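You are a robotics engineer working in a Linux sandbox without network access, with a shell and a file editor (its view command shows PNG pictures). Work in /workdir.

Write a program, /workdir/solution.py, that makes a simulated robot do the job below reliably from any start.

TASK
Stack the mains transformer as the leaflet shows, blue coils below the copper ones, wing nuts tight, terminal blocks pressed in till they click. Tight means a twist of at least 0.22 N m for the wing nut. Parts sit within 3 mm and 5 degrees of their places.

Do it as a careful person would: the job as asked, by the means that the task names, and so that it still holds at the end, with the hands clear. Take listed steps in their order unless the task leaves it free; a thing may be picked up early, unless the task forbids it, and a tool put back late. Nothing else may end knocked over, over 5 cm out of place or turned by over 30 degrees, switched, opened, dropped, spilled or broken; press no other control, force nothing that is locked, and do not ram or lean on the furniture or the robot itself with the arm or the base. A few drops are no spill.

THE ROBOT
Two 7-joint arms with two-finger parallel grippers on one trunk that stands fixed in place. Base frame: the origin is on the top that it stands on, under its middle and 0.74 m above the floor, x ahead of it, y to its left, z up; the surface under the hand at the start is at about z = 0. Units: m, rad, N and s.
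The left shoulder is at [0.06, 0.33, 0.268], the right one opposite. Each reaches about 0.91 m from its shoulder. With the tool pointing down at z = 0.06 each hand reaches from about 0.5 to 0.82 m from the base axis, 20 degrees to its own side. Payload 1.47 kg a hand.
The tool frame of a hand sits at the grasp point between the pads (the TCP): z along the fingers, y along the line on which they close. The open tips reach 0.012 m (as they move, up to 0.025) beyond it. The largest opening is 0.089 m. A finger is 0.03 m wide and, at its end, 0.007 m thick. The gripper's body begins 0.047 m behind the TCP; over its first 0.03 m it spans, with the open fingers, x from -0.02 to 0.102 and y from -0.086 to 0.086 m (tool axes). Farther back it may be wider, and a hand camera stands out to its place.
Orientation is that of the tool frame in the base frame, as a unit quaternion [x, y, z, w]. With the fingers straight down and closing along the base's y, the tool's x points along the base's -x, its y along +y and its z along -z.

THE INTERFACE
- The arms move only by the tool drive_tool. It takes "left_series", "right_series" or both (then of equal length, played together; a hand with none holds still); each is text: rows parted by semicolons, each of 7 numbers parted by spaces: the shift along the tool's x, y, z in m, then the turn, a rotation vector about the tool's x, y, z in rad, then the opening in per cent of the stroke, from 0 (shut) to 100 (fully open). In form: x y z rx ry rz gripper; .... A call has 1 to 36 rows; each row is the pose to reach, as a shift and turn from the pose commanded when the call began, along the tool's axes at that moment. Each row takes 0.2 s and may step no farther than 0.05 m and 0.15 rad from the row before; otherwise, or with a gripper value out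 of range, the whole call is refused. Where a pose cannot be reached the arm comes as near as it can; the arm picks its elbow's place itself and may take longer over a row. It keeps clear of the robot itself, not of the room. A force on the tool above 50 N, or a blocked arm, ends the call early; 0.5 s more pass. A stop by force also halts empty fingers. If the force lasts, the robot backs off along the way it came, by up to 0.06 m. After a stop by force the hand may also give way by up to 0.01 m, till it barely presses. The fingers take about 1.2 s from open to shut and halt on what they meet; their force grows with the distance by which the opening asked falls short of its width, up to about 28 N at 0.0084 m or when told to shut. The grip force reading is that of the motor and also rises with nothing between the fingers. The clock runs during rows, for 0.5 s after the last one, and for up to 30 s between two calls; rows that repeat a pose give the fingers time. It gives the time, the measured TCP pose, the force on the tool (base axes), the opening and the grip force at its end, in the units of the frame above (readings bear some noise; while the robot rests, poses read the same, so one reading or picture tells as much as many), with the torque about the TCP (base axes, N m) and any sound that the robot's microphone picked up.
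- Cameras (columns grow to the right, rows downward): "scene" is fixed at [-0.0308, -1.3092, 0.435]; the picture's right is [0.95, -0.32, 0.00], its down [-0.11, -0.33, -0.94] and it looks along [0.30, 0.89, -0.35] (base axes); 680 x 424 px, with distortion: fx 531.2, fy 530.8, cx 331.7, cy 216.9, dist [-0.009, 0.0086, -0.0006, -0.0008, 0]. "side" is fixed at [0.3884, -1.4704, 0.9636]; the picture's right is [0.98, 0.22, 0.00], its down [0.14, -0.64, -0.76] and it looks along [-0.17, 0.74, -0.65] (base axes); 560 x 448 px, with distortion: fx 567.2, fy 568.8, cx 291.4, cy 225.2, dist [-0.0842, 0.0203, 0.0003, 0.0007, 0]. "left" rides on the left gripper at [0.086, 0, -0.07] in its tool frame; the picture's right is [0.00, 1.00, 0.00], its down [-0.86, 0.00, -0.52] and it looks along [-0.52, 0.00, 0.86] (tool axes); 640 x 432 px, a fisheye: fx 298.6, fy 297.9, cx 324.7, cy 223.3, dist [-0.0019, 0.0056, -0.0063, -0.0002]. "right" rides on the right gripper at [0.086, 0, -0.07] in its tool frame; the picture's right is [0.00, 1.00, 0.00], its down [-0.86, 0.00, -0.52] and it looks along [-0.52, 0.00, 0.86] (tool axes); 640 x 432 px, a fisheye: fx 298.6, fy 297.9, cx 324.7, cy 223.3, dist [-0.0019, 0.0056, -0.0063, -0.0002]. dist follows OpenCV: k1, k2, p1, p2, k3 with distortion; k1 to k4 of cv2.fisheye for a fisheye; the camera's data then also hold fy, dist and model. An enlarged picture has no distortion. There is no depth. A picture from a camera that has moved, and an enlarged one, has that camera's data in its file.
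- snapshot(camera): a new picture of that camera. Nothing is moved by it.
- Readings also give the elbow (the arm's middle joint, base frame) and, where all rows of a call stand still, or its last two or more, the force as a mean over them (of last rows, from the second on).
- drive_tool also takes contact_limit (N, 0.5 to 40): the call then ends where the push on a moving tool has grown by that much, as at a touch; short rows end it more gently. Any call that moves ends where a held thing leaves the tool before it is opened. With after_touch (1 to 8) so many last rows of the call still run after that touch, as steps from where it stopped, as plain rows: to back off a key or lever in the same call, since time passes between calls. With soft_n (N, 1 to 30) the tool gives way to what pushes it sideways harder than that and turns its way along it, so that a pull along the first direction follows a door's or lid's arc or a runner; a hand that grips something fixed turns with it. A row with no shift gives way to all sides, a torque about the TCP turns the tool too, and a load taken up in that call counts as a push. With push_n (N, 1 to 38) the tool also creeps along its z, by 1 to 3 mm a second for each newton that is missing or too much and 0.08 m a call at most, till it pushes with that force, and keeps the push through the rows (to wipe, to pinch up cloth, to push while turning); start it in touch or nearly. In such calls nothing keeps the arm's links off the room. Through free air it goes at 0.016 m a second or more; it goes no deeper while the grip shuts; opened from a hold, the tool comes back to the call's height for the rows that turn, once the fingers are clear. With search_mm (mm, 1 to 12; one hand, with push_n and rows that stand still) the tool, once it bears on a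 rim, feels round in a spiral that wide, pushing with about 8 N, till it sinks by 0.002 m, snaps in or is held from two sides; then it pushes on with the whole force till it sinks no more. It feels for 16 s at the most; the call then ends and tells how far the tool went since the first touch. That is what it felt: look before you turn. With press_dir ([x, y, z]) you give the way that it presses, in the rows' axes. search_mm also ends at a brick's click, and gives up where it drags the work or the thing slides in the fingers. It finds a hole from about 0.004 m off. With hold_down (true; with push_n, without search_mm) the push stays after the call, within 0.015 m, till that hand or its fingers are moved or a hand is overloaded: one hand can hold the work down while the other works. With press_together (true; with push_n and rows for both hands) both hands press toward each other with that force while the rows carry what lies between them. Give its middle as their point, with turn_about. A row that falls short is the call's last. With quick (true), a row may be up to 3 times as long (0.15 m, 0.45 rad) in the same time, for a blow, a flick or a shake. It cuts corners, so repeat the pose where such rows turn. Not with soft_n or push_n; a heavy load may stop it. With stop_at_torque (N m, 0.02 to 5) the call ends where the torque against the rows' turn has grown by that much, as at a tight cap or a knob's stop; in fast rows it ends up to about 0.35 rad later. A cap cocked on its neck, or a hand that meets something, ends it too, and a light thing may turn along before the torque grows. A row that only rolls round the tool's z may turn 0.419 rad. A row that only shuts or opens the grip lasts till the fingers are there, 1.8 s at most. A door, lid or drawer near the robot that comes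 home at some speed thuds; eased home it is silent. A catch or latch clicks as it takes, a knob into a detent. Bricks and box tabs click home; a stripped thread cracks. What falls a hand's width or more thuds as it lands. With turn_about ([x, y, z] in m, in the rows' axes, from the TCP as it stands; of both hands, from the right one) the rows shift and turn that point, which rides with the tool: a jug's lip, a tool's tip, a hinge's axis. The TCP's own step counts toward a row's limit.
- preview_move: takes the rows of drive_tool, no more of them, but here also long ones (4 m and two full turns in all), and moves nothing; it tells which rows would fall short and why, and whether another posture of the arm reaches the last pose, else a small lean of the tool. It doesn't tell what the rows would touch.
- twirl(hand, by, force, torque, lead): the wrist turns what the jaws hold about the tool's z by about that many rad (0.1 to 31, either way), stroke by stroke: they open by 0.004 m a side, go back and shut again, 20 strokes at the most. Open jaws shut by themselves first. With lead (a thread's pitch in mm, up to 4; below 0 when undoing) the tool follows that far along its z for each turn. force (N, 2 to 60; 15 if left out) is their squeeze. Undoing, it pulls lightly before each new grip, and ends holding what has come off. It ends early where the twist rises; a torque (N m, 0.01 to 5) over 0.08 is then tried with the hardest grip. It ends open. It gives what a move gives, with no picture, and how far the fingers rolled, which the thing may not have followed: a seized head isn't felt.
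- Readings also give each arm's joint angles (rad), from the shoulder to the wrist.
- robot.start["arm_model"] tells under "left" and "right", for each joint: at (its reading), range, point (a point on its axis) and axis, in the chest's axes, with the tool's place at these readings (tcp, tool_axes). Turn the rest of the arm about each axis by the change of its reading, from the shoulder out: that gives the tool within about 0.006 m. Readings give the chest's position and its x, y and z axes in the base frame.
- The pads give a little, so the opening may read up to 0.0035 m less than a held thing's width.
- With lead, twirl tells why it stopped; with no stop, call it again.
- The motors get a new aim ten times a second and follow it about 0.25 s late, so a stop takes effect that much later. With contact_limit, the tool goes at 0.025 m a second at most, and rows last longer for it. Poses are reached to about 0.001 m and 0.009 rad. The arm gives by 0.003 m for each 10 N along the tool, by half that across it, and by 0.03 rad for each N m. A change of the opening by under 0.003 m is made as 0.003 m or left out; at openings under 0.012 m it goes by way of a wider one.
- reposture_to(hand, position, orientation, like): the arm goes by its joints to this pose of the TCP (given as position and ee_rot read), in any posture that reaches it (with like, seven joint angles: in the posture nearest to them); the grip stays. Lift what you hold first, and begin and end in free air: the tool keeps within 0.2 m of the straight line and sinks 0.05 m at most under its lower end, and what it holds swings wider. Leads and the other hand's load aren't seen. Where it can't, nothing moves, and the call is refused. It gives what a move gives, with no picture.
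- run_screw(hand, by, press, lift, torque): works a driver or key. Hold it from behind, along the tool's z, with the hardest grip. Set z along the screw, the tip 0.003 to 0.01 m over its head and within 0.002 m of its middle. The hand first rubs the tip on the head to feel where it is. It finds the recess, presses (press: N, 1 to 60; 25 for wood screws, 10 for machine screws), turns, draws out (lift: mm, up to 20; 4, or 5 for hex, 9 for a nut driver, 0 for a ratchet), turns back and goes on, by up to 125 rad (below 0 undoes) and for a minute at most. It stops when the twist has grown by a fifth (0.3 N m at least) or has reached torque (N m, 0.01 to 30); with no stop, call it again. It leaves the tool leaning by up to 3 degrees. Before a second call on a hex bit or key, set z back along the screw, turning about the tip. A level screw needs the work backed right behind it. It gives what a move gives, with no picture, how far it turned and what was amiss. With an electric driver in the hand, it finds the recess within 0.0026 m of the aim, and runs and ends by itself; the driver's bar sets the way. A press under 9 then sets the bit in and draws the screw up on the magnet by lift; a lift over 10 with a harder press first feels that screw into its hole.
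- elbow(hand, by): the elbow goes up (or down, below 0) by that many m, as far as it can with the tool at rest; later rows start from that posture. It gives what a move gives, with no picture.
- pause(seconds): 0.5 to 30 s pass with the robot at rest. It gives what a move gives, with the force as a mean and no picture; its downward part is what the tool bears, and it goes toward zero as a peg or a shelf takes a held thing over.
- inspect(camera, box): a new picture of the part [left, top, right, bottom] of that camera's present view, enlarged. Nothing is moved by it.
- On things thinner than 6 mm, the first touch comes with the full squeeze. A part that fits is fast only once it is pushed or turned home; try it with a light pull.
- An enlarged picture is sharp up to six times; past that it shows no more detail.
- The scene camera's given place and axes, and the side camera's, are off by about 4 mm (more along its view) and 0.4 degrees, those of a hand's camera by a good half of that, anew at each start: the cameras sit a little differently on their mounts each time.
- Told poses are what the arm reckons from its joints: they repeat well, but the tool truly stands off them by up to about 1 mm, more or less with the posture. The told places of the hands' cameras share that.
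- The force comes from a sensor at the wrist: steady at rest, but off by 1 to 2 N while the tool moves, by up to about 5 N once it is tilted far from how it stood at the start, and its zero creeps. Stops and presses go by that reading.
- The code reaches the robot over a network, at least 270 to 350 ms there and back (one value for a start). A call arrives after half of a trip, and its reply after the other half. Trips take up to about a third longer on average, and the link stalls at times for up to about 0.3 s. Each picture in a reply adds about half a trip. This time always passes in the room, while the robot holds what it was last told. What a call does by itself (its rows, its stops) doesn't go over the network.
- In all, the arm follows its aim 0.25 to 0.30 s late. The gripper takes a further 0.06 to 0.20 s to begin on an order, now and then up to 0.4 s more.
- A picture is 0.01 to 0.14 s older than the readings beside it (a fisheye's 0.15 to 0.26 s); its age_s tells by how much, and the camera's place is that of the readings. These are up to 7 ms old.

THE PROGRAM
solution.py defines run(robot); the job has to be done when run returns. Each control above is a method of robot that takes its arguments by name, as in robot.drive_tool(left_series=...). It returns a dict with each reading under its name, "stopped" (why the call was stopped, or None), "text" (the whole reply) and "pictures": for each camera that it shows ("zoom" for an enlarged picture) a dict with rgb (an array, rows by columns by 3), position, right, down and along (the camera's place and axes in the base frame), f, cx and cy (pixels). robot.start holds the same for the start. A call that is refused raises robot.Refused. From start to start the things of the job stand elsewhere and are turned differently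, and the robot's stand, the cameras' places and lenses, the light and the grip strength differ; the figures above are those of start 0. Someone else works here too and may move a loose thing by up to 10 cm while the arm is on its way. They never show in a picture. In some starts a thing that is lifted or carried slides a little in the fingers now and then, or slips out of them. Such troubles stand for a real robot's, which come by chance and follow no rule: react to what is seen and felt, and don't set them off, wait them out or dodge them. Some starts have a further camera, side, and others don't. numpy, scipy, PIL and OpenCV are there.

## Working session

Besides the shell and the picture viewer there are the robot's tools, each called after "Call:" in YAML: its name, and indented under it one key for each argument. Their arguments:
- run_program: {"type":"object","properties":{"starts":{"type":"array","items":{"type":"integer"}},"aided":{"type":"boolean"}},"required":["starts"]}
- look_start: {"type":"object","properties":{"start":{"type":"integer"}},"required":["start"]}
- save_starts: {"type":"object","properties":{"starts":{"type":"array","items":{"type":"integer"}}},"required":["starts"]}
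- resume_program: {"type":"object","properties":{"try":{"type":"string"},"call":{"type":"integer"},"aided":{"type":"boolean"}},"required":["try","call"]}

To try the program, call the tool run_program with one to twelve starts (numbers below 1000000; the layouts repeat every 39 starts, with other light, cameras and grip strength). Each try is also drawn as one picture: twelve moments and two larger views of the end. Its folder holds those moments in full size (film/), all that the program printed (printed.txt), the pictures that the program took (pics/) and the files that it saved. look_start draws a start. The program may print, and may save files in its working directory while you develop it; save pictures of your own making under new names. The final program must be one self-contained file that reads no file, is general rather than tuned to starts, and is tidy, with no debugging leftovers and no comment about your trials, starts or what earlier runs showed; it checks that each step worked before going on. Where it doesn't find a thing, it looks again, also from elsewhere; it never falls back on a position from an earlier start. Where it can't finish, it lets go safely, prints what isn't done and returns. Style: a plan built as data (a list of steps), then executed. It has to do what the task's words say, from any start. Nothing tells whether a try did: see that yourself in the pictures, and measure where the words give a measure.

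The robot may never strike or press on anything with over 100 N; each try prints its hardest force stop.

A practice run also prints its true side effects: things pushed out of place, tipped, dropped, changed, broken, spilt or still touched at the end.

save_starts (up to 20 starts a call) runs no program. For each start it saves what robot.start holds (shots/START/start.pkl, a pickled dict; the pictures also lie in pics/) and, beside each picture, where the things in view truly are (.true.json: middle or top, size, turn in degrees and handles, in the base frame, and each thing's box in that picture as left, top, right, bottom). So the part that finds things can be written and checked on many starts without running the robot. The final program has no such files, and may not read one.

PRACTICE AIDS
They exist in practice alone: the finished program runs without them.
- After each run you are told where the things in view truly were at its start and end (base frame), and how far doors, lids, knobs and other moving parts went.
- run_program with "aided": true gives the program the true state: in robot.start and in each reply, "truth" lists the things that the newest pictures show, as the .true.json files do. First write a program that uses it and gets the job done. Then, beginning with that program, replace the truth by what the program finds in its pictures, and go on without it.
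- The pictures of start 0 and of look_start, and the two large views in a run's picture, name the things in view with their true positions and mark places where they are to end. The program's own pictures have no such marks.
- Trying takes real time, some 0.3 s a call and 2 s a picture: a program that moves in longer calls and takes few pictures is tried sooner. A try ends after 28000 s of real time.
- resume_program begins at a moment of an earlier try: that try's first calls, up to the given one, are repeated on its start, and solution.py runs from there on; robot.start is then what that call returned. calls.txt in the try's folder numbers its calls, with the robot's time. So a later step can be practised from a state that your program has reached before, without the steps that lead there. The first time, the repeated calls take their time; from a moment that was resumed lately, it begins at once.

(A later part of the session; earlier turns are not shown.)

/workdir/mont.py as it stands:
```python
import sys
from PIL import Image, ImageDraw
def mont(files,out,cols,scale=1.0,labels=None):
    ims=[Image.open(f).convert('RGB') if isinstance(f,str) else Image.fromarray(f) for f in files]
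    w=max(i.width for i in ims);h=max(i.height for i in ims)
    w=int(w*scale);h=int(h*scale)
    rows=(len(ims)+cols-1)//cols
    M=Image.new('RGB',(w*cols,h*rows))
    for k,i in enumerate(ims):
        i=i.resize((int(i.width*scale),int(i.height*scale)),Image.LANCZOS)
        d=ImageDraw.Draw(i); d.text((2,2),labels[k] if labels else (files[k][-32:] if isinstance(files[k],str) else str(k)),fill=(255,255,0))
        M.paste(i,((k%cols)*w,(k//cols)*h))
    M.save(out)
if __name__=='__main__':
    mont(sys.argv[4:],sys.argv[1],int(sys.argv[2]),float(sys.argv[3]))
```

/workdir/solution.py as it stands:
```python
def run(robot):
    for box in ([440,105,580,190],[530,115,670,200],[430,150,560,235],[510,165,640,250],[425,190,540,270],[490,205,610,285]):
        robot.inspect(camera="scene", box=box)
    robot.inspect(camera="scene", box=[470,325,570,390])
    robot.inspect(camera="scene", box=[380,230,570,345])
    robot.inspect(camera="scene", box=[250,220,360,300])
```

View /workdir/pics/m1.png

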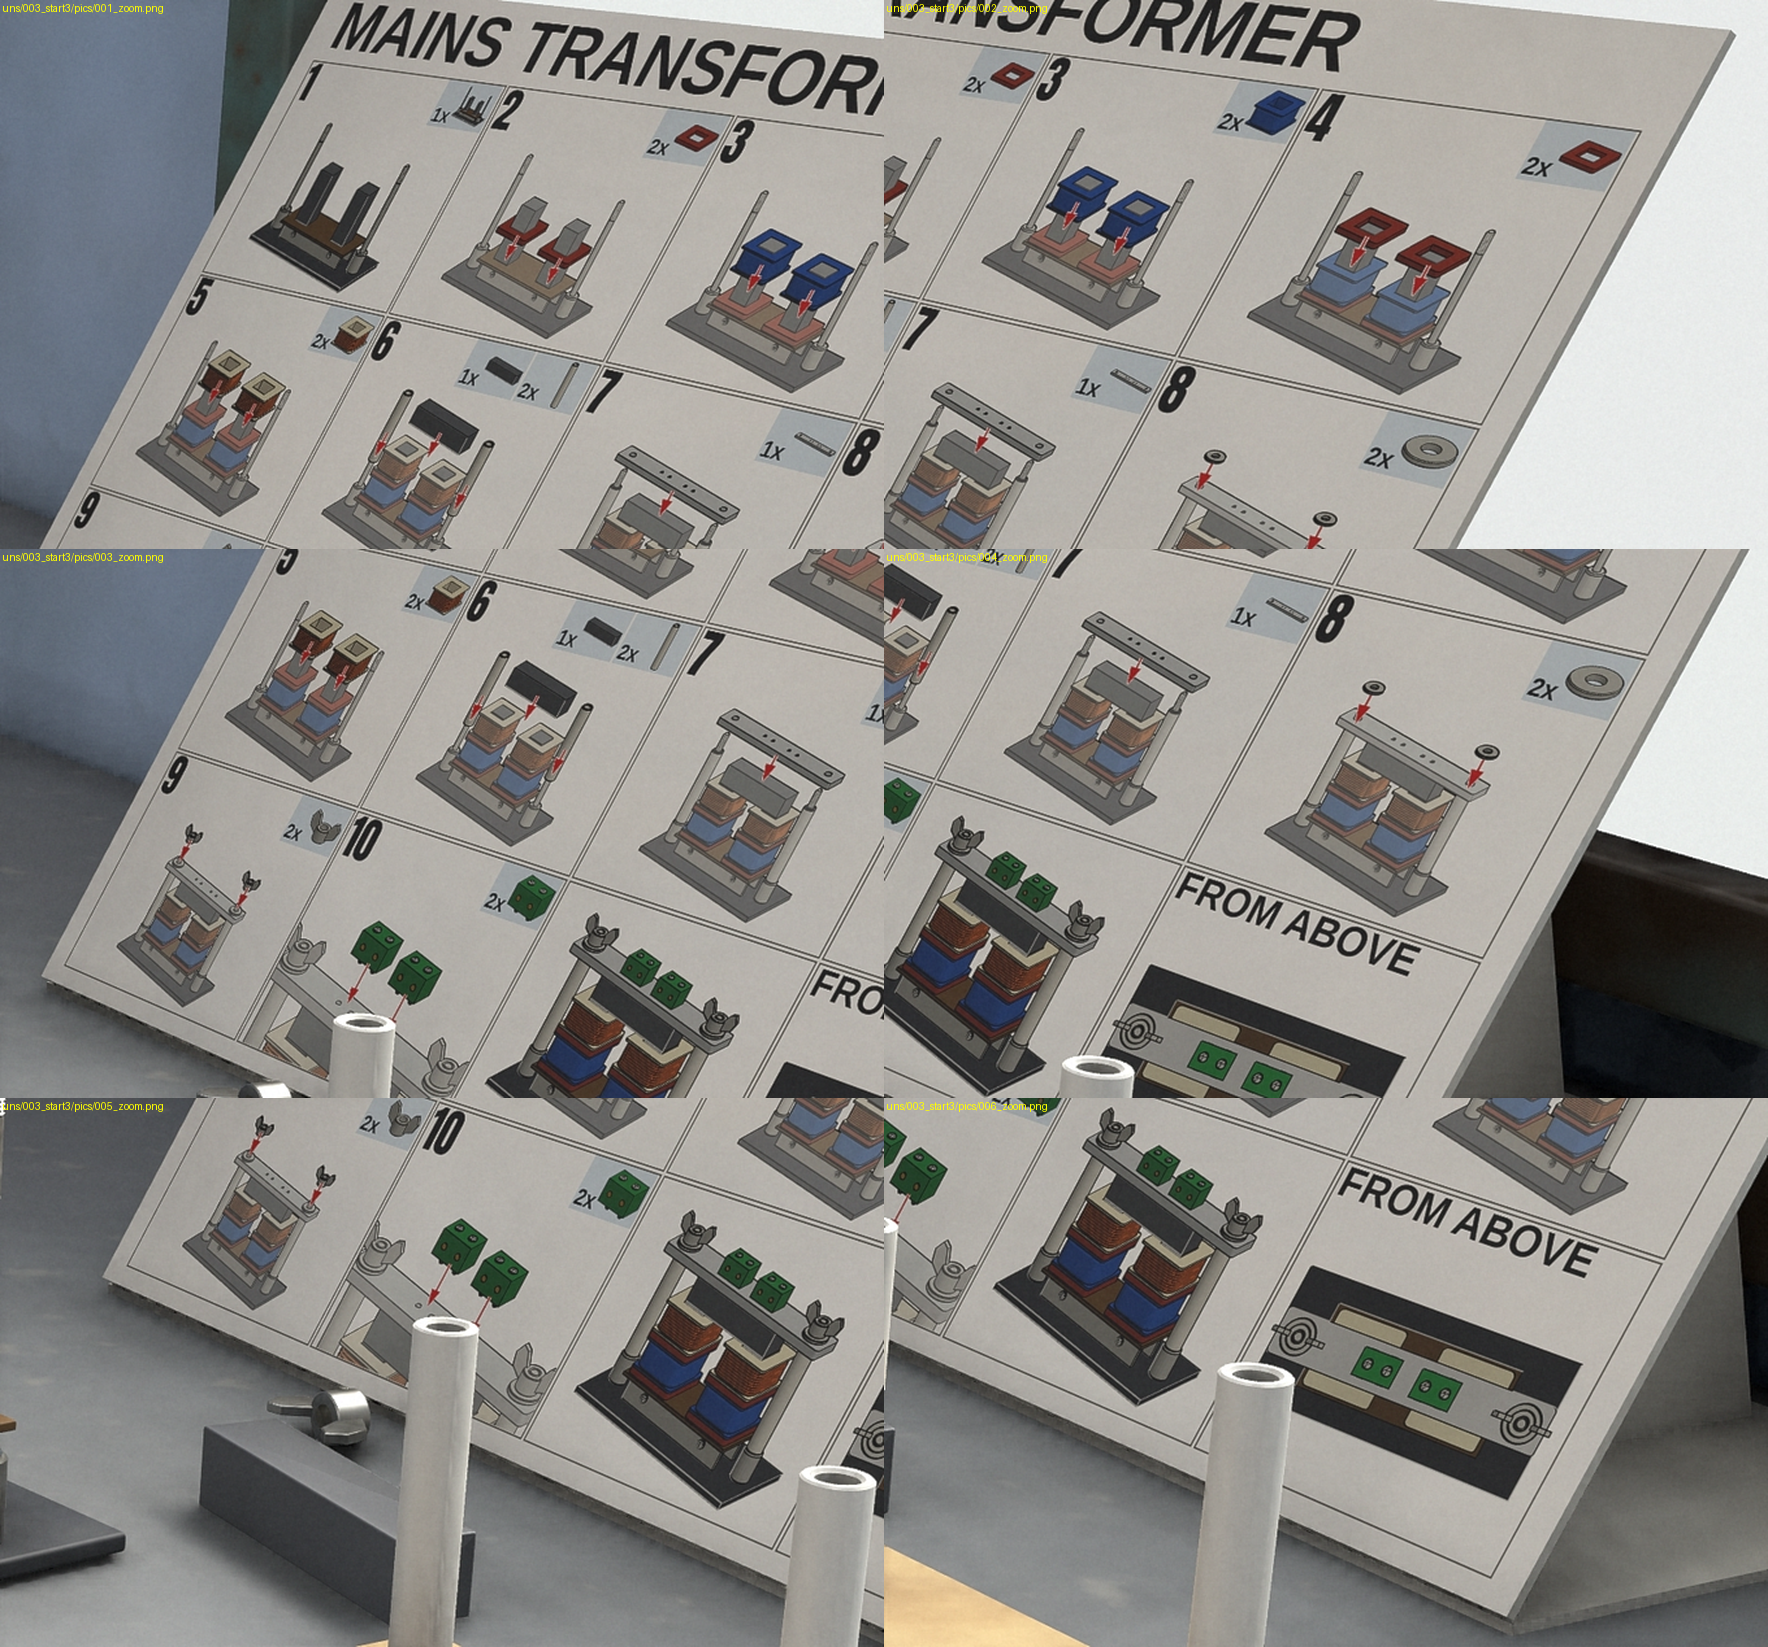

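View /workdir/pics/m2.png

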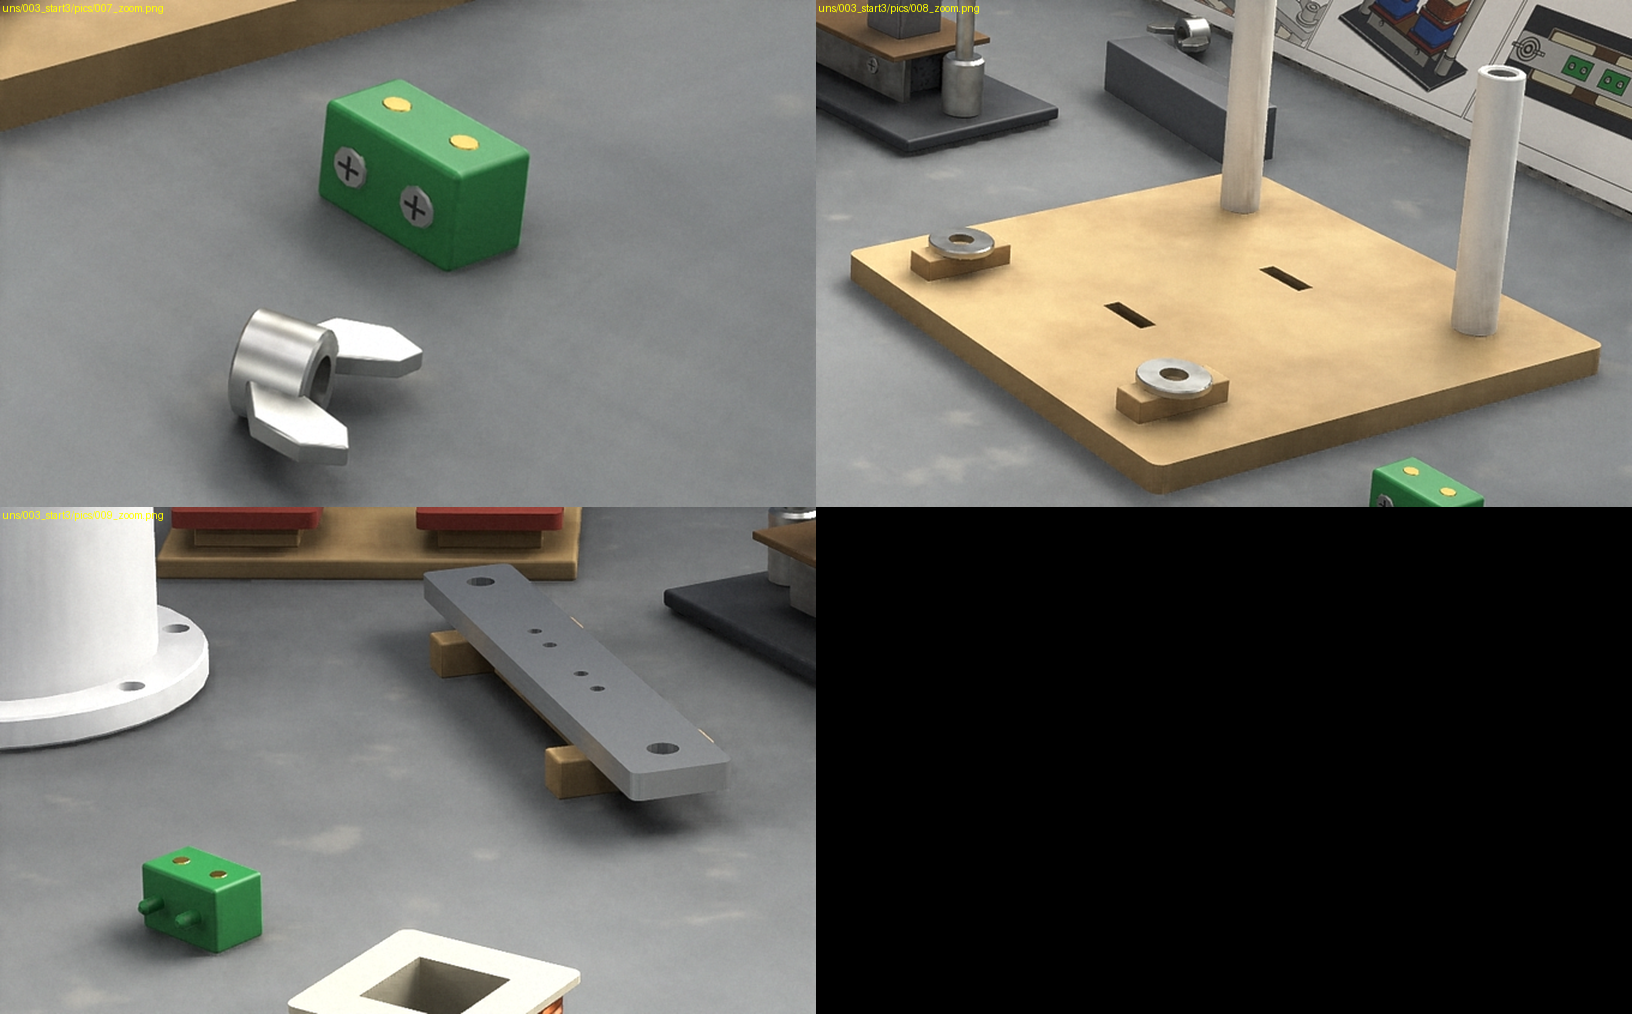

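```bash
mkdir -p /workdir/dev; cd /workdir; cat > dev/probe_lib.py <<'E'
import time, pickle, math
import numpy as np, cv2
from scipy.spatial.transform import Rotation as Rot
def down(yaw,tilt=0.0):
    # tool pointing down, tool x along heading yaw; tilt about tool y
    c,s=math.cos(yaw),math.sin(yaw)
    R=np.array([[c,s,0],[s,-c,0],[0,0,-1.0]])
    return R@Rot.from_rotvec([0,tilt,0]).as_matrix()
class H:
    def __init__(s,robot,name):
        s.r=robot;s.n=name
        s.p=np.array(robot.start[name+'_position'],float);s.R=Rot.from_quat(robot.start[name+'_ee_rot']).as_matrix();s.g=100
    def go(s,p=None,R=None,g=None,step=0.045,astep=0.14,hold=1,**kw):
        p=s.p if p is None else np.array(p,float);R=s.R if R is None else R;g=s.g if g is None else g
        d=s.R.T@(p-s.p);w=Rot.from_matrix(s.R.T@R).as_rotvec()
        n=max(1,math.ceil(np.linalg.norm(d)/step),math.ceil(np.linalg.norm(w)/astep))
        rows=[list(d*k/n)+list(w*k/n)+[g] for k in range(1,n+1)]
        rows+= [rows[-1]]*hold
        t=time.time()
        r=s.r.drive_tool(**{s.n+'_series':';'.join(' '.join('%.5f'%v for v in x) for x in rows)},**kw)
        s.p,s.R,s.g=p,R,g
        print('go',s.n,n,'dt %.1f'%(time.time()-t),'clk',r['clock'],r['stopped'],'err',np.round((np.array(r[s.n+'_position'])-p)*1e3,1),np.round(Rot.from_matrix(Rot.from_quat(r[s.n+'_ee_rot']).as_matrix()@R.T).as_rotvec(),4),r[s.n+'_joint angles'],list(r['pictures']))
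        s.last=r
        return r
def proj(pic,P):
    d=np.array(P)-pic['position'];x,y,z=d@pic['right'],d@pic['down'],d@pic['along']
    r=math.hypot(x,y);th=math.atan2(r,z)
    return pic['cx']+pic['f']*th*x/r,pic['cy']+pic['f']*th*y/r
def zoom(robot,cam,pic,P,w):
    u,v=proj(pic,P)
    t=time.time()
    r=robot.inspect(camera=cam,box=[int(u-w/2),int(v-w*.675/2),int(u+w/2),int(v+w*.675/2)])
    print('zoom dt %.1f'%(time.time()-t),r['text'],r['pictures']['zoom']['rgb'].shape,[t['name'] for t in r.get('truth',[])])
    return r
E
cat dev/probe_lib.py > solution.py; cat >> solution.py <<'E'
def run(robot):
    h=H(robot,'right')
    r=h.go([0.3,-0.55,0.28])
    print(r['text']); print(r.keys())
    r=h.go([0.40,-0.393,0.22])
    t=time.time(); r=robot.snapshot(camera='right'); print(time.time()-t, r['text'], r.keys(), r['truth'])
    pic=r['pictures']['right']; print({k:v for k,v in pic.items() if k!='rgb'})
    zoom(robot,'right',pic,[0.422,-0.393,0.07],300)
    print(robot.preview_move(right_series='0.3 0.1 0.2 0 0 0 100; 0.3 0.1 0.2 0 0 3 100; 0 0.7 0 0 0 3 100')['text'])
    r=h.go([0.42,-0.393,0.22],down(math.pi/2+0.07))
    r=robot.snapshot(camera='right');pic=r['pictures']['right']
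    zoom(robot,'right',pic,[0.422,-0.393,0.07],300)
    r=h.go([0.33,-0.35,0.12],down(math.pi),g=0,hold=6)
    r=robot.snapshot(camera='right');pic=r['pictures']['right']
    zoom(robot,'right',pic,[0.422,-0.393,0.07],400)
    zoom(robot,'right',pic,h.p,110)
    r=robot.snapshot(camera='scene')
    r=robot.inspect(camera='scene',box=[230,40,430,240])
    r=robot.inspect(camera='side',box=[270,110,430,270])
    h.go(g=100,hold=6)
    r=robot.inspect(camera='scene',box=[230,40,430,240])
    r=robot.inspect(camera='side',box=[270,110,430,270])
E
```

```text
(no output)
```

Call:
run_program:
  starts: [0]
  aided: true

```text
start 0: the program crashed; ended at 15 s after 11 calls; force stops 0; side effects: none; picture: runs/004_start0/film.png
truly, at the start (base frame, m): transformer core middle [0.422, -0.393, 0.075], turned 94.0 degrees; iron yoke middle [0.138, -0.065, 0.012], turned -20.0 degrees; clamp bar middle [0.186, -0.334, 0.016], turned -110.0 degrees; fibre spacer middle [0.337, -0.035, 0.02], turned -117.0 degrees; primary coil middle [0.51, 0.037, 0.014], turned 101.0 degrees; fibre spacer middle [0.299, -0.11, 0.02], turned -117.0 degrees; secondary coil middle [0.374, -0.798, 0.014], turned 50.0 degrees; stud sleeve middle [0.297, -0.556, 0.057], turned -99.0 degrees; steel washer middle [0.168, -0.535, 0.02], turned -99.0 degrees; fibre spacer middle [0.412, -0.073, 0.02], turned -117.0 degrees; primary coil middle [0.083, -0.224, 0.014], turned -27.0 degrees; fibre spacer middle [0.374, -0.148, 0.02], turned -117.0 degrees; secondary coil middle [0.167, -0.792, 0.014], turned -158.0 degrees; stud sleeve middle [0.277, -0.675, 0.057], turned -99.0 degrees; steel washer middle [0.149, -0.653, 0.02], turned -99.0 degrees; wing nut middle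 [0.281, -0.266, 0.008], turned -124.0 degrees
truly, at the end (base frame, m): transformer core middle [0.422, -0.393, 0.075], turned 94.0 degrees; iron yoke middle [0.138, -0.065, 0.012], turned -20.0 degrees; clamp bar middle [0.186, -0.334, 0.016], turned -110.0 degrees; fibre spacer middle [0.337, -0.035, 0.02], turned -117.0 degrees; primary coil middle [0.51, 0.037, 0.014], turned 101.0 degrees; fibre spacer middle [0.299, -0.11, 0.02], turned -117.0 degrees; secondary coil middle [0.374, -0.798, 0.014], turned 50.0 degrees; stud sleeve middle [0.297, -0.556, 0.057], turned -99.0 degrees; steel washer middle [0.168, -0.535, 0.02], turned -99.0 degrees; fibre spacer middle [0.412, -0.073, 0.02], turned -117.0 degrees; primary coil middle [0.083, -0.224, 0.014], turned -27.0 degrees; fibre spacer middle [0.374, -0.148, 0.02], turned -117.0 degrees; secondary coil middle [0.167, -0.792, 0.014], turned -158.0 degrees; stud sleeve middle [0.277, -0.675, 0.057], turned -99.0 degrees; steel washer middle [0.149, -0.653, 0.02], turned -99.0 degrees; wing nut middle [0.281, -0.266, 0.008], turned -124.0 degrees
-0.653, 0.02], 'size': [0.024, 0.024, 0.003], 'yaw': -99.0, 'tilt': 0, 'foot_top_z': [0.018, 0.021]}, {'name': 'wing nut', 'centre': [0.281, -0.266, 0.008], 'size': [0.039, 0.016, 0.021], 'yaw': -124.0, 'tilt': 90, 'foot_top_z': [0.0, 0.016]}]
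{'position': array([ 0.3141, -0.3928,  0.2905]), 'right': array([ 6.0e-04,  1.0e+00, -1.1e-03]), 'down': array([8.563e-01, 1.000e-04, 5.166e-01]), 'along': array([ 0.5166, -0.0013, -0.8563]), 'f': 298.6, 'cx': 324.7, 'cy': 223.3, 'fy': 297.9, 'dist': array([-0.0019,  0.0056, -0.0063, -0.0002]), 'model': 'fisheye', 'age_s': 0.218}
zoom dt 0.8 1.81 times; it has an f, cx and cy of its own (640, 640, 3) ['transformer core', 'iron yoke', 'clamp bar', 'fibre spacer', 'primary coil', 'fibre spacer', 'secondary coil', 'stud sleeve', 'steel washer', 'fibre spacer', 'primary coil', 'fibre spacer', 'secondary coil', 'stud sleeve', 'steel washer', 'wing nut']
right hand would fall short: row 1, 2, 3 (row 1: the arm would meet the robot's body; short by 0.183 m and 0.0 rad; no clear posture reaches the last pose from here; it does with the tool turned by [0.524, 0.07, 0.0] rad about the base axes)
go right 11 dt 0.7 clk 8.4 None err [-7.2  0.2  0.2] [-0.0014 -0.0015  0.5494] [-1.724, -1.239, 1.065, 2.334, 0.983, 1.676, 3.058] []
zoom dt 0.7 1.76 times; it has an f, cx and cy of its own (640, 640, 3) ['transformer core', 'iron yoke', 'clamp bar', 'fibre spacer', 'primary coil', 'fibre spacer', 'secondary coil', 'stud sleeve', 'steel washer', 'fibre spacer', 'primary coil', 'fibre spacer', 'secondary coil', 'stud sleeve', 'steel washer', 'wing nut']
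go right 11 dt 1.0 clk 13.7 None err [-16.6 -53.1   0.5] [-0.0041  0.      0.5448] [-1.335, -1.107, 1.068, 2.813, 0.955, 1.278, 1.56] []
Traceback (most recent call last):
  File "solution.py", line 49, in run
    zoom(robot,'right',pic,[0.422,-0.393,0.07],400)
    ~~~~^^^^^^^^^^^^^^^^^^^^^^^^^^^^^^^^^^^^^^^^^^^
  File "solution.py", line 32, in zoom
    r=robot.inspect(camera=cam,box=[int(u-w/2),int(v-w*.675/2),int(u+w/2),int(v+w*.675/2)])
Refused: 489 is not a number from 0 to 432
```

```bash
cd /workdir; cut -c1-420 runs/004_start0/printed.txt | head -34; cat runs/004_start0/calls.txt; ls runs/004_start0/pics; python3 mont.py pics/m1.png 3 1 runs/004_start0/pics/00[1-9]*.png
```

```text
go right 7 dt 0.6 clk 2.4 None err [0.  0.7 0.2] [0.    0.002 0.   ] [-1.122, -0.555, 0.307, 2.375, 0.166, 1.304, 2.239] []
clock: 2.4
left_position: [0.3871, -0.0615, 0.3243]
left_ee_rot: [-0.001, 1.0, 0.0, 0.0]
left_ft_force: [-0.1, -0.2, 0.1]
left_wrist_torque: [0.03, -0.01, 0.0]
left_opening: 0.0887
left_gripper_force: 0.1
left_joint angles: [0.785, 0.106, 0.096, 1.637, -0.01, 1.398, -2.257]
left_elbow: [0.1152, 0.2679, 0.5541]
right_position: [0.3, -0.5493, 0.2802]
right_ee_rot: [0.0, 1.0, 0.0, -0.001]
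right_ft_force: [-0.2, -0.1, 0.2]
right_wrist_torque: [0.02, -0.04, -0.01]
right_opening: 0.0887
right_gripper_force: 0.0
right_joint angles: [-1.122, -0.555, 0.307, 2.375, 0.166, 1.304, 2.239]
right_elbow: [0.026, -0.222, 0.543]
right joints allow a turn about the tool's z of: [1.92, -6.283]
chest position: [0.0001, -0.0001, 0.2679]
chest axes: [[1.0, 0.0001, 0.0], [-0.0001, 1.0, 0.0], [0.0, 0.0, 1.0]]
dict_keys(['stopped', 'text', 'clock', 'left_position', 'left_ee_rot', 'left_ft_force', 'left_wrist_torque', 'left_opening', 'left_gripper_force', 'left_joint angles', 'left_elbow', 'right_position', 'right_ee_rot', 'right_ft_force', 'right_wrist_torque', 'right_opening', 'right_gripper_force', 'right_joint angles', 'right_elbow', "right joints allow a turn about the tool's z of", 'chest position', 'chest axes', 'tru
go right 5 dt 0.5 clk 4.4 None err [-0.1  0.8  0.1] [0. 0. 0.] [-0.97, -0.548, 0.695, 2.452, 0.372, 1.157, 2.634] []
0.8265833854675293 taken dict_keys(['stopped', 'text', 'taken', 'truth', 'pictures']) [{'name': 'transformer core', 'centre': [0.422, -0.393, 0.075], 'size': [0.194, 0.084, 0.15], 'yaw': 94.0, 'tilt': 0, 'foot_top_z': [0.0, 0.15]}, {'name': 'iron yoke', 'centre': [0.138, -0.065, 0.012], 'size': [0.1, 0.024, 0.024], 'yaw': -20.0, 'tilt': 0, 'foot_top_z': [0.0, 0.024]}, {'name': 'clamp bar', 'centre': [0.186, -0.334, 0
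{'position': array([ 0.3141, -0.3928,  0.2905]), 'right': array([ 6.0e-04,  1.0e+00, -1.1e-03]), 'down': array([8.563e-01, 1.000e-04, 5.166e-01]), 'along': array([ 0.5166, -0.0013, -0.8563]), 'f': 298.6, 'cx': 324.7, 'cy': 223.3, 'fy': 297.9, 'dist': array([-0.0019,  0.0056, -0.0063, -0.0002]), 'model': 'fisheye', 'age_s': 0.218}
zoom dt 0.8 1.81 times; it has an f, cx and cy of its own (640, 640, 3) ['transformer core', 'iron yoke', 'clamp bar', 'fibre spacer', 'primary coil', 'fibre spacer', 'secondary coil', 'stud sleeve', 'steel washer', 'fibre spacer', 'primary coil', 'fibre spacer', 'secondary coil', 'stud sleeve', 'steel washer', 'wing nut']
right hand would fall short: row 1, 2, 3 (row 1: the arm would meet the robot's body; short by 0.183 m and 0.0 rad; no clear posture reaches the last pose from here; it does with the tool turned by [0.524, 0.07, 0.0] rad about the base axes)
go right 11 dt 0.7 clk 8.4 None err [-7.2  0.2  0.2] [-0.0014 -0.0015  0.5494] [-1.724, -1.239, 1.065, 2.334, 0.983, 1.676, 3.058] []
zoom dt 0.7 1.76 times; it has an f, cx and cy of its own (640, 640, 3) ['transformer core', 'iron yoke', 'clamp bar', 'fibre spacer', 'primary coil', 'fibre spacer', 'secondary coil', 'stud sleeve', 'steel washer', 'fibre spacer', 'primary coil', 'fibre spacer', 'secondary coil', 'stud sleeve', 'steel washer', 'wing nut']
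go right 11 dt 1.0 clk 13.7 None err [-16.6 -53.1   0.5] [-0.0041  0.      0.5448] [-1.335, -1.107, 1.068, 2.813, 0.955, 1.278, 1.56] []
Traceback (most recent call last):
1 2.4 s drive_tool
2 4.4 s drive_tool
3 4.8 s snapshot
4 5.3 s inspect
5 5.9 s preview_move
6 8.4 s drive_tool
7 8.7 s snapshot
8 9.2 s inspect
9 13.7 s drive_tool
10 14.1 s snapshot
000_left.json
000_left.png
000_right.json
000_right.png
000_scene.json
000_scene.png
000_side.json
000_side.png
003_right.json
003_right.png
004_zoom.json
004_zoom.png
008_right.json
008_right.png
009_zoom.json
009_zoom.png
012_right.json
012_right.png
```

View /workdir/pics/m1.png

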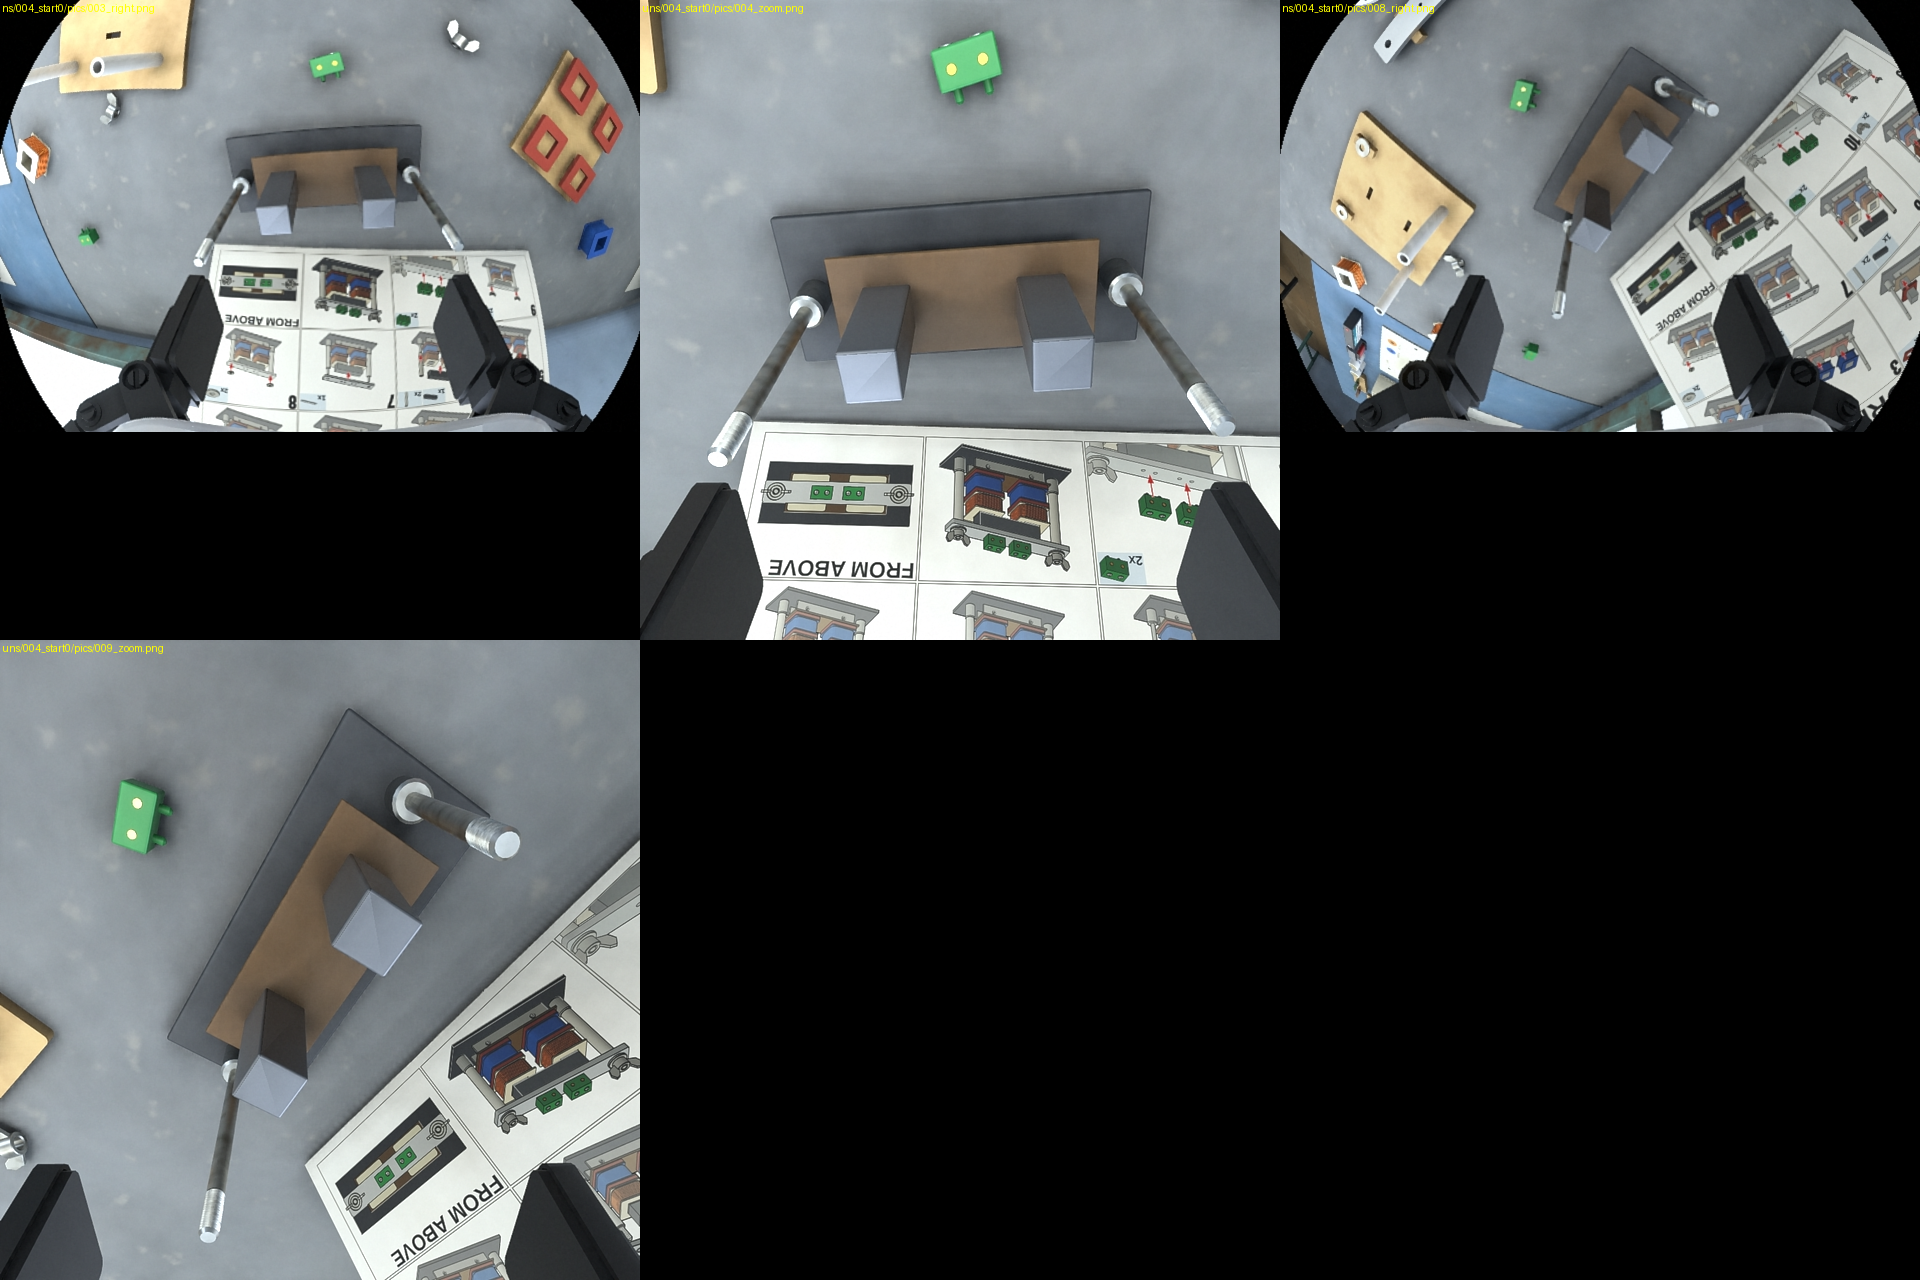

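```bash
cd /workdir; cat > dev/probe_lib.py <<'E'
import time, pickle, math
import numpy as np, cv2
from scipy.spatial.transform import Rotation as Rot
def wrap(a): return (a+math.pi)%(2*math.pi)-math.pi
def down(yaw,tilt=0.0):
    c,s=math.cos(yaw),math.sin(yaw)
    R=np.array([[c,s,0],[s,-c,0],[0,0,-1.0]])
    return R@Rot.from_rotvec([0,tilt,0]).as_matrix()
class H:
    def __init__(s,robot,name):
        s.r=robot;s.n=name;s.g=100
        s.sh=np.array([0.06,0.33 if name=='left' else -0.33])
        s.take(robot.start); s.log=[]
    def take(s,r):
        s.p=np.array(r[s.n+'_position'],float);s.R=Rot.from_quat(r[s.n+'_ee_rot']).as_matrix();s.last=r
        s.q=np.array(r[s.n+'_joint angles'])
    def polar(s,p,R):
        d=p[:2]-s.sh;az=math.atan2(d[1],d[0])
        y=R[:,1];yaw=math.atan2(y[0],-y[1])
        tilt=Rot.from_matrix(down(yaw).T@R).as_rotvec()[1]
        return np.array([np.hypot(*d),az,p[2],wrap(az-yaw),tilt])
    def unpolar(s,v):
        return np.array([s.sh[0]+v[0]*math.cos(v[1]),s.sh[1]+v[0]*math.sin(v[1]),v[2]]),down(v[1]-v[3],v[4])
    def send(s,poses,g,quiet=False,**kw):
        for i in range(0,len(poses),36):
            rows=[list(s.R.T@(p-s.p))+list(Rot.from_matrix(s.R.T@R).as_rotvec())+[g] for p,R in poses[i:i+36]]
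            r=s.r.drive_tool(**{s.n+'_series':';'.join(' '.join('%.5f'%v for v in x) for x in rows)},**kw)
            s.take(r)
        s.g=g
        p,R=poses[-1]
        if not quiet: s.say('go %d'%len(poses),p,R)
        return r
    def say(s,what,p=None,R=None):
        r=s.last
        if p is None:p,R=s.p,s.R
        print(what,s.n,'clk',r['clock'],r['stopped'],'p',s.p,'err',np.round((s.p-p)*1e3,1),np.round(Rot.from_matrix(s.R@R.T).as_rotvec(),3),'q',np.round(s.q,2),'F',r[s.n+'_ft_force'],'T',r[s.n+'_wrist_torque'],'op',r[s.n+'_opening'],r[s.n+'_gripper_force'],{k:v for k,v in r.items() if k not in s.r.start and 'joints allow' not in k})
    def travel(s,p,yaw,tilt=0,g=None,hold=1):
        g=s.g if g is None else g
        a=s.polar(s.p,s.R);b=s.polar(np.array(p,float),down(yaw,tilt))
        sg=1 if s.n=='right' else -1
        if abs(a[3])>2.5 and a[3]*sg*s.q[6]<0: a[3]-=2*math.pi*np.sign(a[3])
        n=max(1,math.ceil(np.linalg.norm([b[0]-a[0],(b[1]-a[1])*max(a[0],b[0]),b[2]-a[2]])/0.045),math.ceil(math.hypot(b[1]-b[3]-a[1]+a[3],b[4]-a[4])/0.135))
        poses=[s.unpolar(a+(b-a)*k/n) for k in range(1,n+1)]
        return s.send(poses+[poses[-1]]*hold,g)
    def go(s,p=None,R=None,g=None,step=0.045,astep=0.14,hold=1,**kw):
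        p=s.p if p is None else np.array(p,float);R=s.R if R is None else R;g=s.g if g is None else g
        d=p-s.p;w=Rot.from_matrix(s.R.T@R).as_rotvec()
        n=max(1,math.ceil(np.linalg.norm(d)/step),math.ceil(np.linalg.norm(w)/astep))
        poses=[(s.p+d*k/n,s.R@Rot.from_rotvec(w*k/n).as_matrix()) for k in range(1,n+1)]
        return s.send(poses+[poses[-1]]*hold,g,**kw)
    def grip(s,g): return s.go(g=g,hold=1)
    def snap(s,tag=''):
        r=s.r.snapshot(camera=s.n);s.pic=r['pictures'][s.n];s.keep(s.pic,tag);return s.pic
    def keep(s,pic,tag):
        s.log.append(dict(pic,tag=tag,p=s.p.copy(),R=s.R.copy(),q=s.q.copy(),opening=s.last[s.n+'_opening']))
    def zoom(s,P,size,tag=''):
        c=s.p+s.R@[0.086,0,-0.07]
        d=s.R.T@(np.array(P)-c);x,y,z=d[1],d@[-.856,0,-.5166],d@[-.5166,0,.856]
        f=298.6;u,v=324+f*x/z,220+f*y/z
        r=math.hypot(x,y);th=math.atan2(r,z)
        u,v=324+f*th*x/r,220+f*th*y/r
        w=f*size/np.linalg.norm(d)/2
        box=[int(np.clip(u-w,0,630)),int(np.clip(v-w,0,422)),int(np.clip(u+w,10,640)),int(np.clip(v+w,10,432))]
        r=s.r.inspect(camera=s.n,box=box);pic=r['pictures']['zoom'];s.keep(pic,tag)
        print('zoom',tag,box,r['text'][:11],pic['rgb'].shape,pic['f'],pic['cx'],pic['cy'])
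        return pic
    def save(s): pickle.dump(s.log,open(s.n+'.pkl','wb'))
def aim(P,yaw,dist,elev,tilt=0):
    """TCP place that puts the camera at dist from P, seeing it from elev rad off the vertical"""
    R=down(yaw,tilt);h=np.array([math.cos(yaw),math.sin(yaw),0])
    return np.array(P)+dist*(h*math.sin(elev)+np.array([0,0,math.cos(elev)]))-R@[0.086,0,-0.07]
E
cat dev/probe_lib.py > solution.py; cat >> solution.py <<'E'
def run(robot):
    h=H(robot,'right'); l=H(robot,'left')
    T=robot.start['truth']
    core=T[0];c=np.array(core['centre']);cy=math.radians(core['yaw'])
    def t(name,k=0): return [x for x in T if x['name']==name][k]
    try:
        l.travel([0.35,0.3,0.33],math.pi/2+1.0)
        h.travel([0.36,-0.2,0.33],-2.0)
        for i in range(3): h.take(robot.pause(seconds=0.5)); h.say('pause')
        for yaw in (cy+math.pi,cy+math.pi*1.25,cy+math.pi*1.5,cy,cy+math.pi/4):
            p=aim(c,yaw,0.24,0.6); p[2]=max(p[2],0.2)
            h.travel(p,yaw); h.snap('core'); h.zoom(c,0.22,'core')
        for name,sz in (('clamp bar',.22),('fibre spacer',.07),('secondary coil',.08),('steel washer',0.05),('stud sleeve',0.12),('wing nut',.05),('iron yoke',.12)):
            o=t(name);P=np.array(o['centre'])
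            az=math.atan2(P[1]+.33,P[0]-.06)
            for yaw in (az+math.pi/2,az-math.pi/2):
                p=aim(P,yaw,0.24,0.5); p[2]=max(p[2],0.17)
                h.travel(p,yaw); h.zoom(P,sz,name)
    finally:
        h.save()
E
python3 - <<'E'
import pickle,json,glob,math
import numpy as np, cv2
M=np.full((4*420,5*380,3),255,np.uint8)
col={'transformer core':(0,0,0),'iron yoke':(90,90,90),'clamp bar':(150,150,150),'fibre spacer':(0,0,200),'primary coil':(200,0,0),'secondary coil':(0,130,255),'stud sleeve':(200,0,200),'steel washer':(150,150,0),'wing nut':(0,150,0)}
for s in range(20):
    T=pickle.load(open(f'/workdir/shots/{s}/start.pkl','rb')); th=json.load(open(f'/workdir/shots/{s}/pics/000_scene.true.json'))['things']
    ox,oy=(s%5)*380,(s//5)*420
    f=lambda x,y:(int(ox+60+x*290),int(oy+140-y*290))
    cv2.putText(M,str(s),(ox+5,oy+20),0,0.7,(0,0,0),2)
    for y in(.33,-.33):
        cv2.circle(M,f(.06,y),18,(0,0,0),1)
        for r in (.2,.68): cv2.ellipse(M,f(.06,y),(int(r*290),)*2,0,-90 if y<0 else 0,90,(200,200,200),1)
    for t in th:
        a=math.radians(t['yaw']);u=np.array([math.cos(a),math.sin(a)]);v=np.array([-u[1],u[0]]);c=np.array(t['centre'][:2])
        P=[f(*(c+i*u*t['size'][0]/2+j*v*t['size'][1]/2)) for i,j in((1,1),(1,-1),(-1,-1),(-1,1))]
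        cv2.polylines(M,[np.array(P)],True,col[t['name']],2)
cv2.imwrite('/workdir/pics/m2.png',M)
E
```

```text
(no output)
```

Call:
run_program:
  starts: [1]
  aided: true

```text
start 1: the program ran to its end; ended at 138 s after 51 calls; force stops 0; side effects: none; picture: runs/005_start1/film.png
truly, at the start (base frame, m): transformer core middle [0.382, -0.173, 0.075], turned -160.0 degrees; iron yoke middle [0.438, 0.223, 0.012], turned -134.0 degrees; clamp bar middle [0.215, -0.109, 0.016], turned -106.0 degrees; fibre spacer middle [0.371, 0.069, 0.02], turned -116.0 degrees; primary coil middle [0.208, 0.094, 0.014], turned 59.0 degrees; fibre spacer middle [0.333, -0.006, 0.02], turned -116.0 degrees; secondary coil middle [0.561, -0.399, 0.014], turned 38.0 degrees; stud sleeve middle [0.375, -0.37, 0.057], turned -92.0 degrees; steel washer middle [0.245, -0.365, 0.02], turned -92.0 degrees; fibre spacer middle [0.446, 0.032, 0.02], turned -116.0 degrees; primary coil middle [0.229, 0.246, 0.014], turned -28.0 degrees; fibre spacer middle [0.409, -0.043, 0.02], turned -116.0 degrees; secondary coil middle [0.147, -0.559, 0.014], turned 138.0 degrees; stud sleeve middle [0.37, -0.49, 0.057], turned -92.0 degrees; steel washer middle [0.24, -0.485, 0.02], turned -92.0 degrees; wing nut middle [0.161, -0.481, 0.008], turned -95.0 degrees
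truly, at the end (base frame, m): transformer core middle [0.382, -0.173, 0.075], turned -160.0 degrees; iron yoke middle [0.438, 0.223, 0.012], turned -134.0 degrees; clamp bar middle [0.215, -0.109, 0.016], turned -106.0 degrees; fibre spacer middle [0.371, 0.069, 0.02], turned -116.0 degrees; primary coil middle [0.208, 0.094, 0.014], turned 59.0 degrees; fibre spacer middle [0.333, -0.006, 0.02], turned -116.0 degrees; secondary coil middle [0.561, -0.399, 0.014], turned 38.0 degrees; stud sleeve middle [0.375, -0.37, 0.057], turned -92.0 degrees; steel washer middle [0.245, -0.365, 0.02], turned -92.0 degrees; fibre spacer middle [0.446, 0.032, 0.02], turned -116.0 degrees; primary coil middle [0.229, 0.246, 0.014], turned -28.0 degrees; fibre spacer middle [0.409, -0.043, 0.02], turned -116.0 degrees; secondary coil middle [0.147, -0.559, 0.014], turned 138.0 degrees; stud sleeve middle [0.37, -0.49, 0.057], turned -92.0 degrees; steel washer middle [0.24, -0.485, 0.02], turned -92.0 degrees; wing nut middle [0.161, -0.481, 0.008], turned -95.0 degrees
.0887 0.1 {}
zoom secondary coil [276, 150, 370, 245] 6.55 times; (640, 640, 3) 1956.9 331.6 495.6
go 24 right clk 90.4 None p [ 0.2499 -0.337   0.1692] err [-0.5 -0.6 -0.8] [-0.005 -0.004  0.   ] q [ 0.06 -1.1  -0.09  2.98 -0.09  1.25 -1.34] F [0.3, 0.0, -0.4] T [-0.01, 0.03, 0.01] op 0.0887 0.0 {}
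zoom steel washer [293, 170, 353, 231] 8.00 times; (640, 640, 3) 2387.5 333.7 505.4
go 25 right clk 96.7 None p [ 0.2393 -0.3935  0.1697] err [-0.3  0.1 -0.3] [ 0.003 -0.     0.   ] q [-0.86 -1.19  0.47  2.96  0.45  1.36  0.99] F [0.1, -0.1, 0.0] T [0.01, 0.03, -0.01] op 0.0887 0.0 {}
zoom steel washer [293, 171, 353, 231] 8.00 times; (640, 640, 3) 2387.5 333.7 501.7
go 25 right clk 103.0 None p [ 0.3796 -0.3407  0.1974] err [ 0.9  0.5 -0.2] [0.003 0.003 0.005] q [-0.12 -0.48  0.07  2.59  0.04  1.04 -1.52] F [0.2, 0.1, -0.2] T [-0.03, 0.03, 0.01] op 0.0887 0.1 {}
zoom stud sleeve [248, 133, 397, 282] 4.07 times; (640, 640, 3) 1216.1 329.6 390.4
go 25 right clk 109.4 None p [ 0.3708 -0.3994  0.198 ] err [-0.5 -0.6  0.4] [ 0.    -0.    -0.001] q [-0.8  -0.57  0.53  2.58  0.32  1.09  1.2 ] F [0.3, 0.1, -0.2] T [-0.01, 0.04, 0.0] op 0.0887 0.1 {}
zoom stud sleeve [249, 133, 397, 282] 4.09 times; (640, 640, 3) 1221.2 327.5 390.5
go 18 right clk 114.3 None p [ 0.1849 -0.4642  0.1701] err [-0.3  0.6  0.1] [ 0.001 -0.004 -0.001] q [-0.51 -1.18 -0.29  2.98 -0.28  1.32 -1.15] F [0.3, -0.1, -0.1] T [0.01, 0.05, 0.0] op 0.0887 0.0 {}
zoom wing nut [295, 167, 353, 224] 8.00 times; (640, 640, 3) 2387.5 325.7 546.5
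go 25 right clk 120.6 None p [ 0.1366 -0.4971  0.1703] err [-0.2  0.1  0.3] [-0.003  0.003 -0.003] q [-1.43 -1.17  0.27  2.98  0.26  1.32  1.18] F [0.4, 0.0, -0.1] T [0.0, 0.06, 0.0] op 0.0887 0.0 {}
zoom wing nut [295, 167, 352, 224] 8.00 times; (640, 640, 3) 2387.5 329.4 546.5
go 39 right clk 130.6 None p [0.421  0.2307 0.1706] err [ 7.  -8.7  0.6] [-0.003  0.005 -0.033] q [ 0.53  0.96  0.91  1.06 -0.71  1.42 -1.21] F [0.2, 0.1, 0.0] T [-0.02, 0.02, 0.0] op 0.0887 0.0 {'right hand out of reach, approached as far as the arm can': 'row 2 (row 2: the arm would meet the other arm; short by 0.01 m and 0.035 rad)'}
zoom iron yoke [258, 114, 400, 257] 4.21 times; (640, 640, 3) 1256.6 299.6 493.9
go 25 right clk 136.9 None p [0.4618 0.2068 0.1698] err [-0.2  0.2 -0.2] [ 0.003 -0.005 -0.008] q [ 0.68  0.82  0.44  1.08 -0.33  1.31  1.69] F [0.4, -0.1, 0.0] T [0.01, 0.05, 0.0] op 0.0887 0.1 {}
zoom iron yoke [255, 127, 395, 267] 4.33 times; (640, 640, 3) 1291.7 318.4 443.3
```

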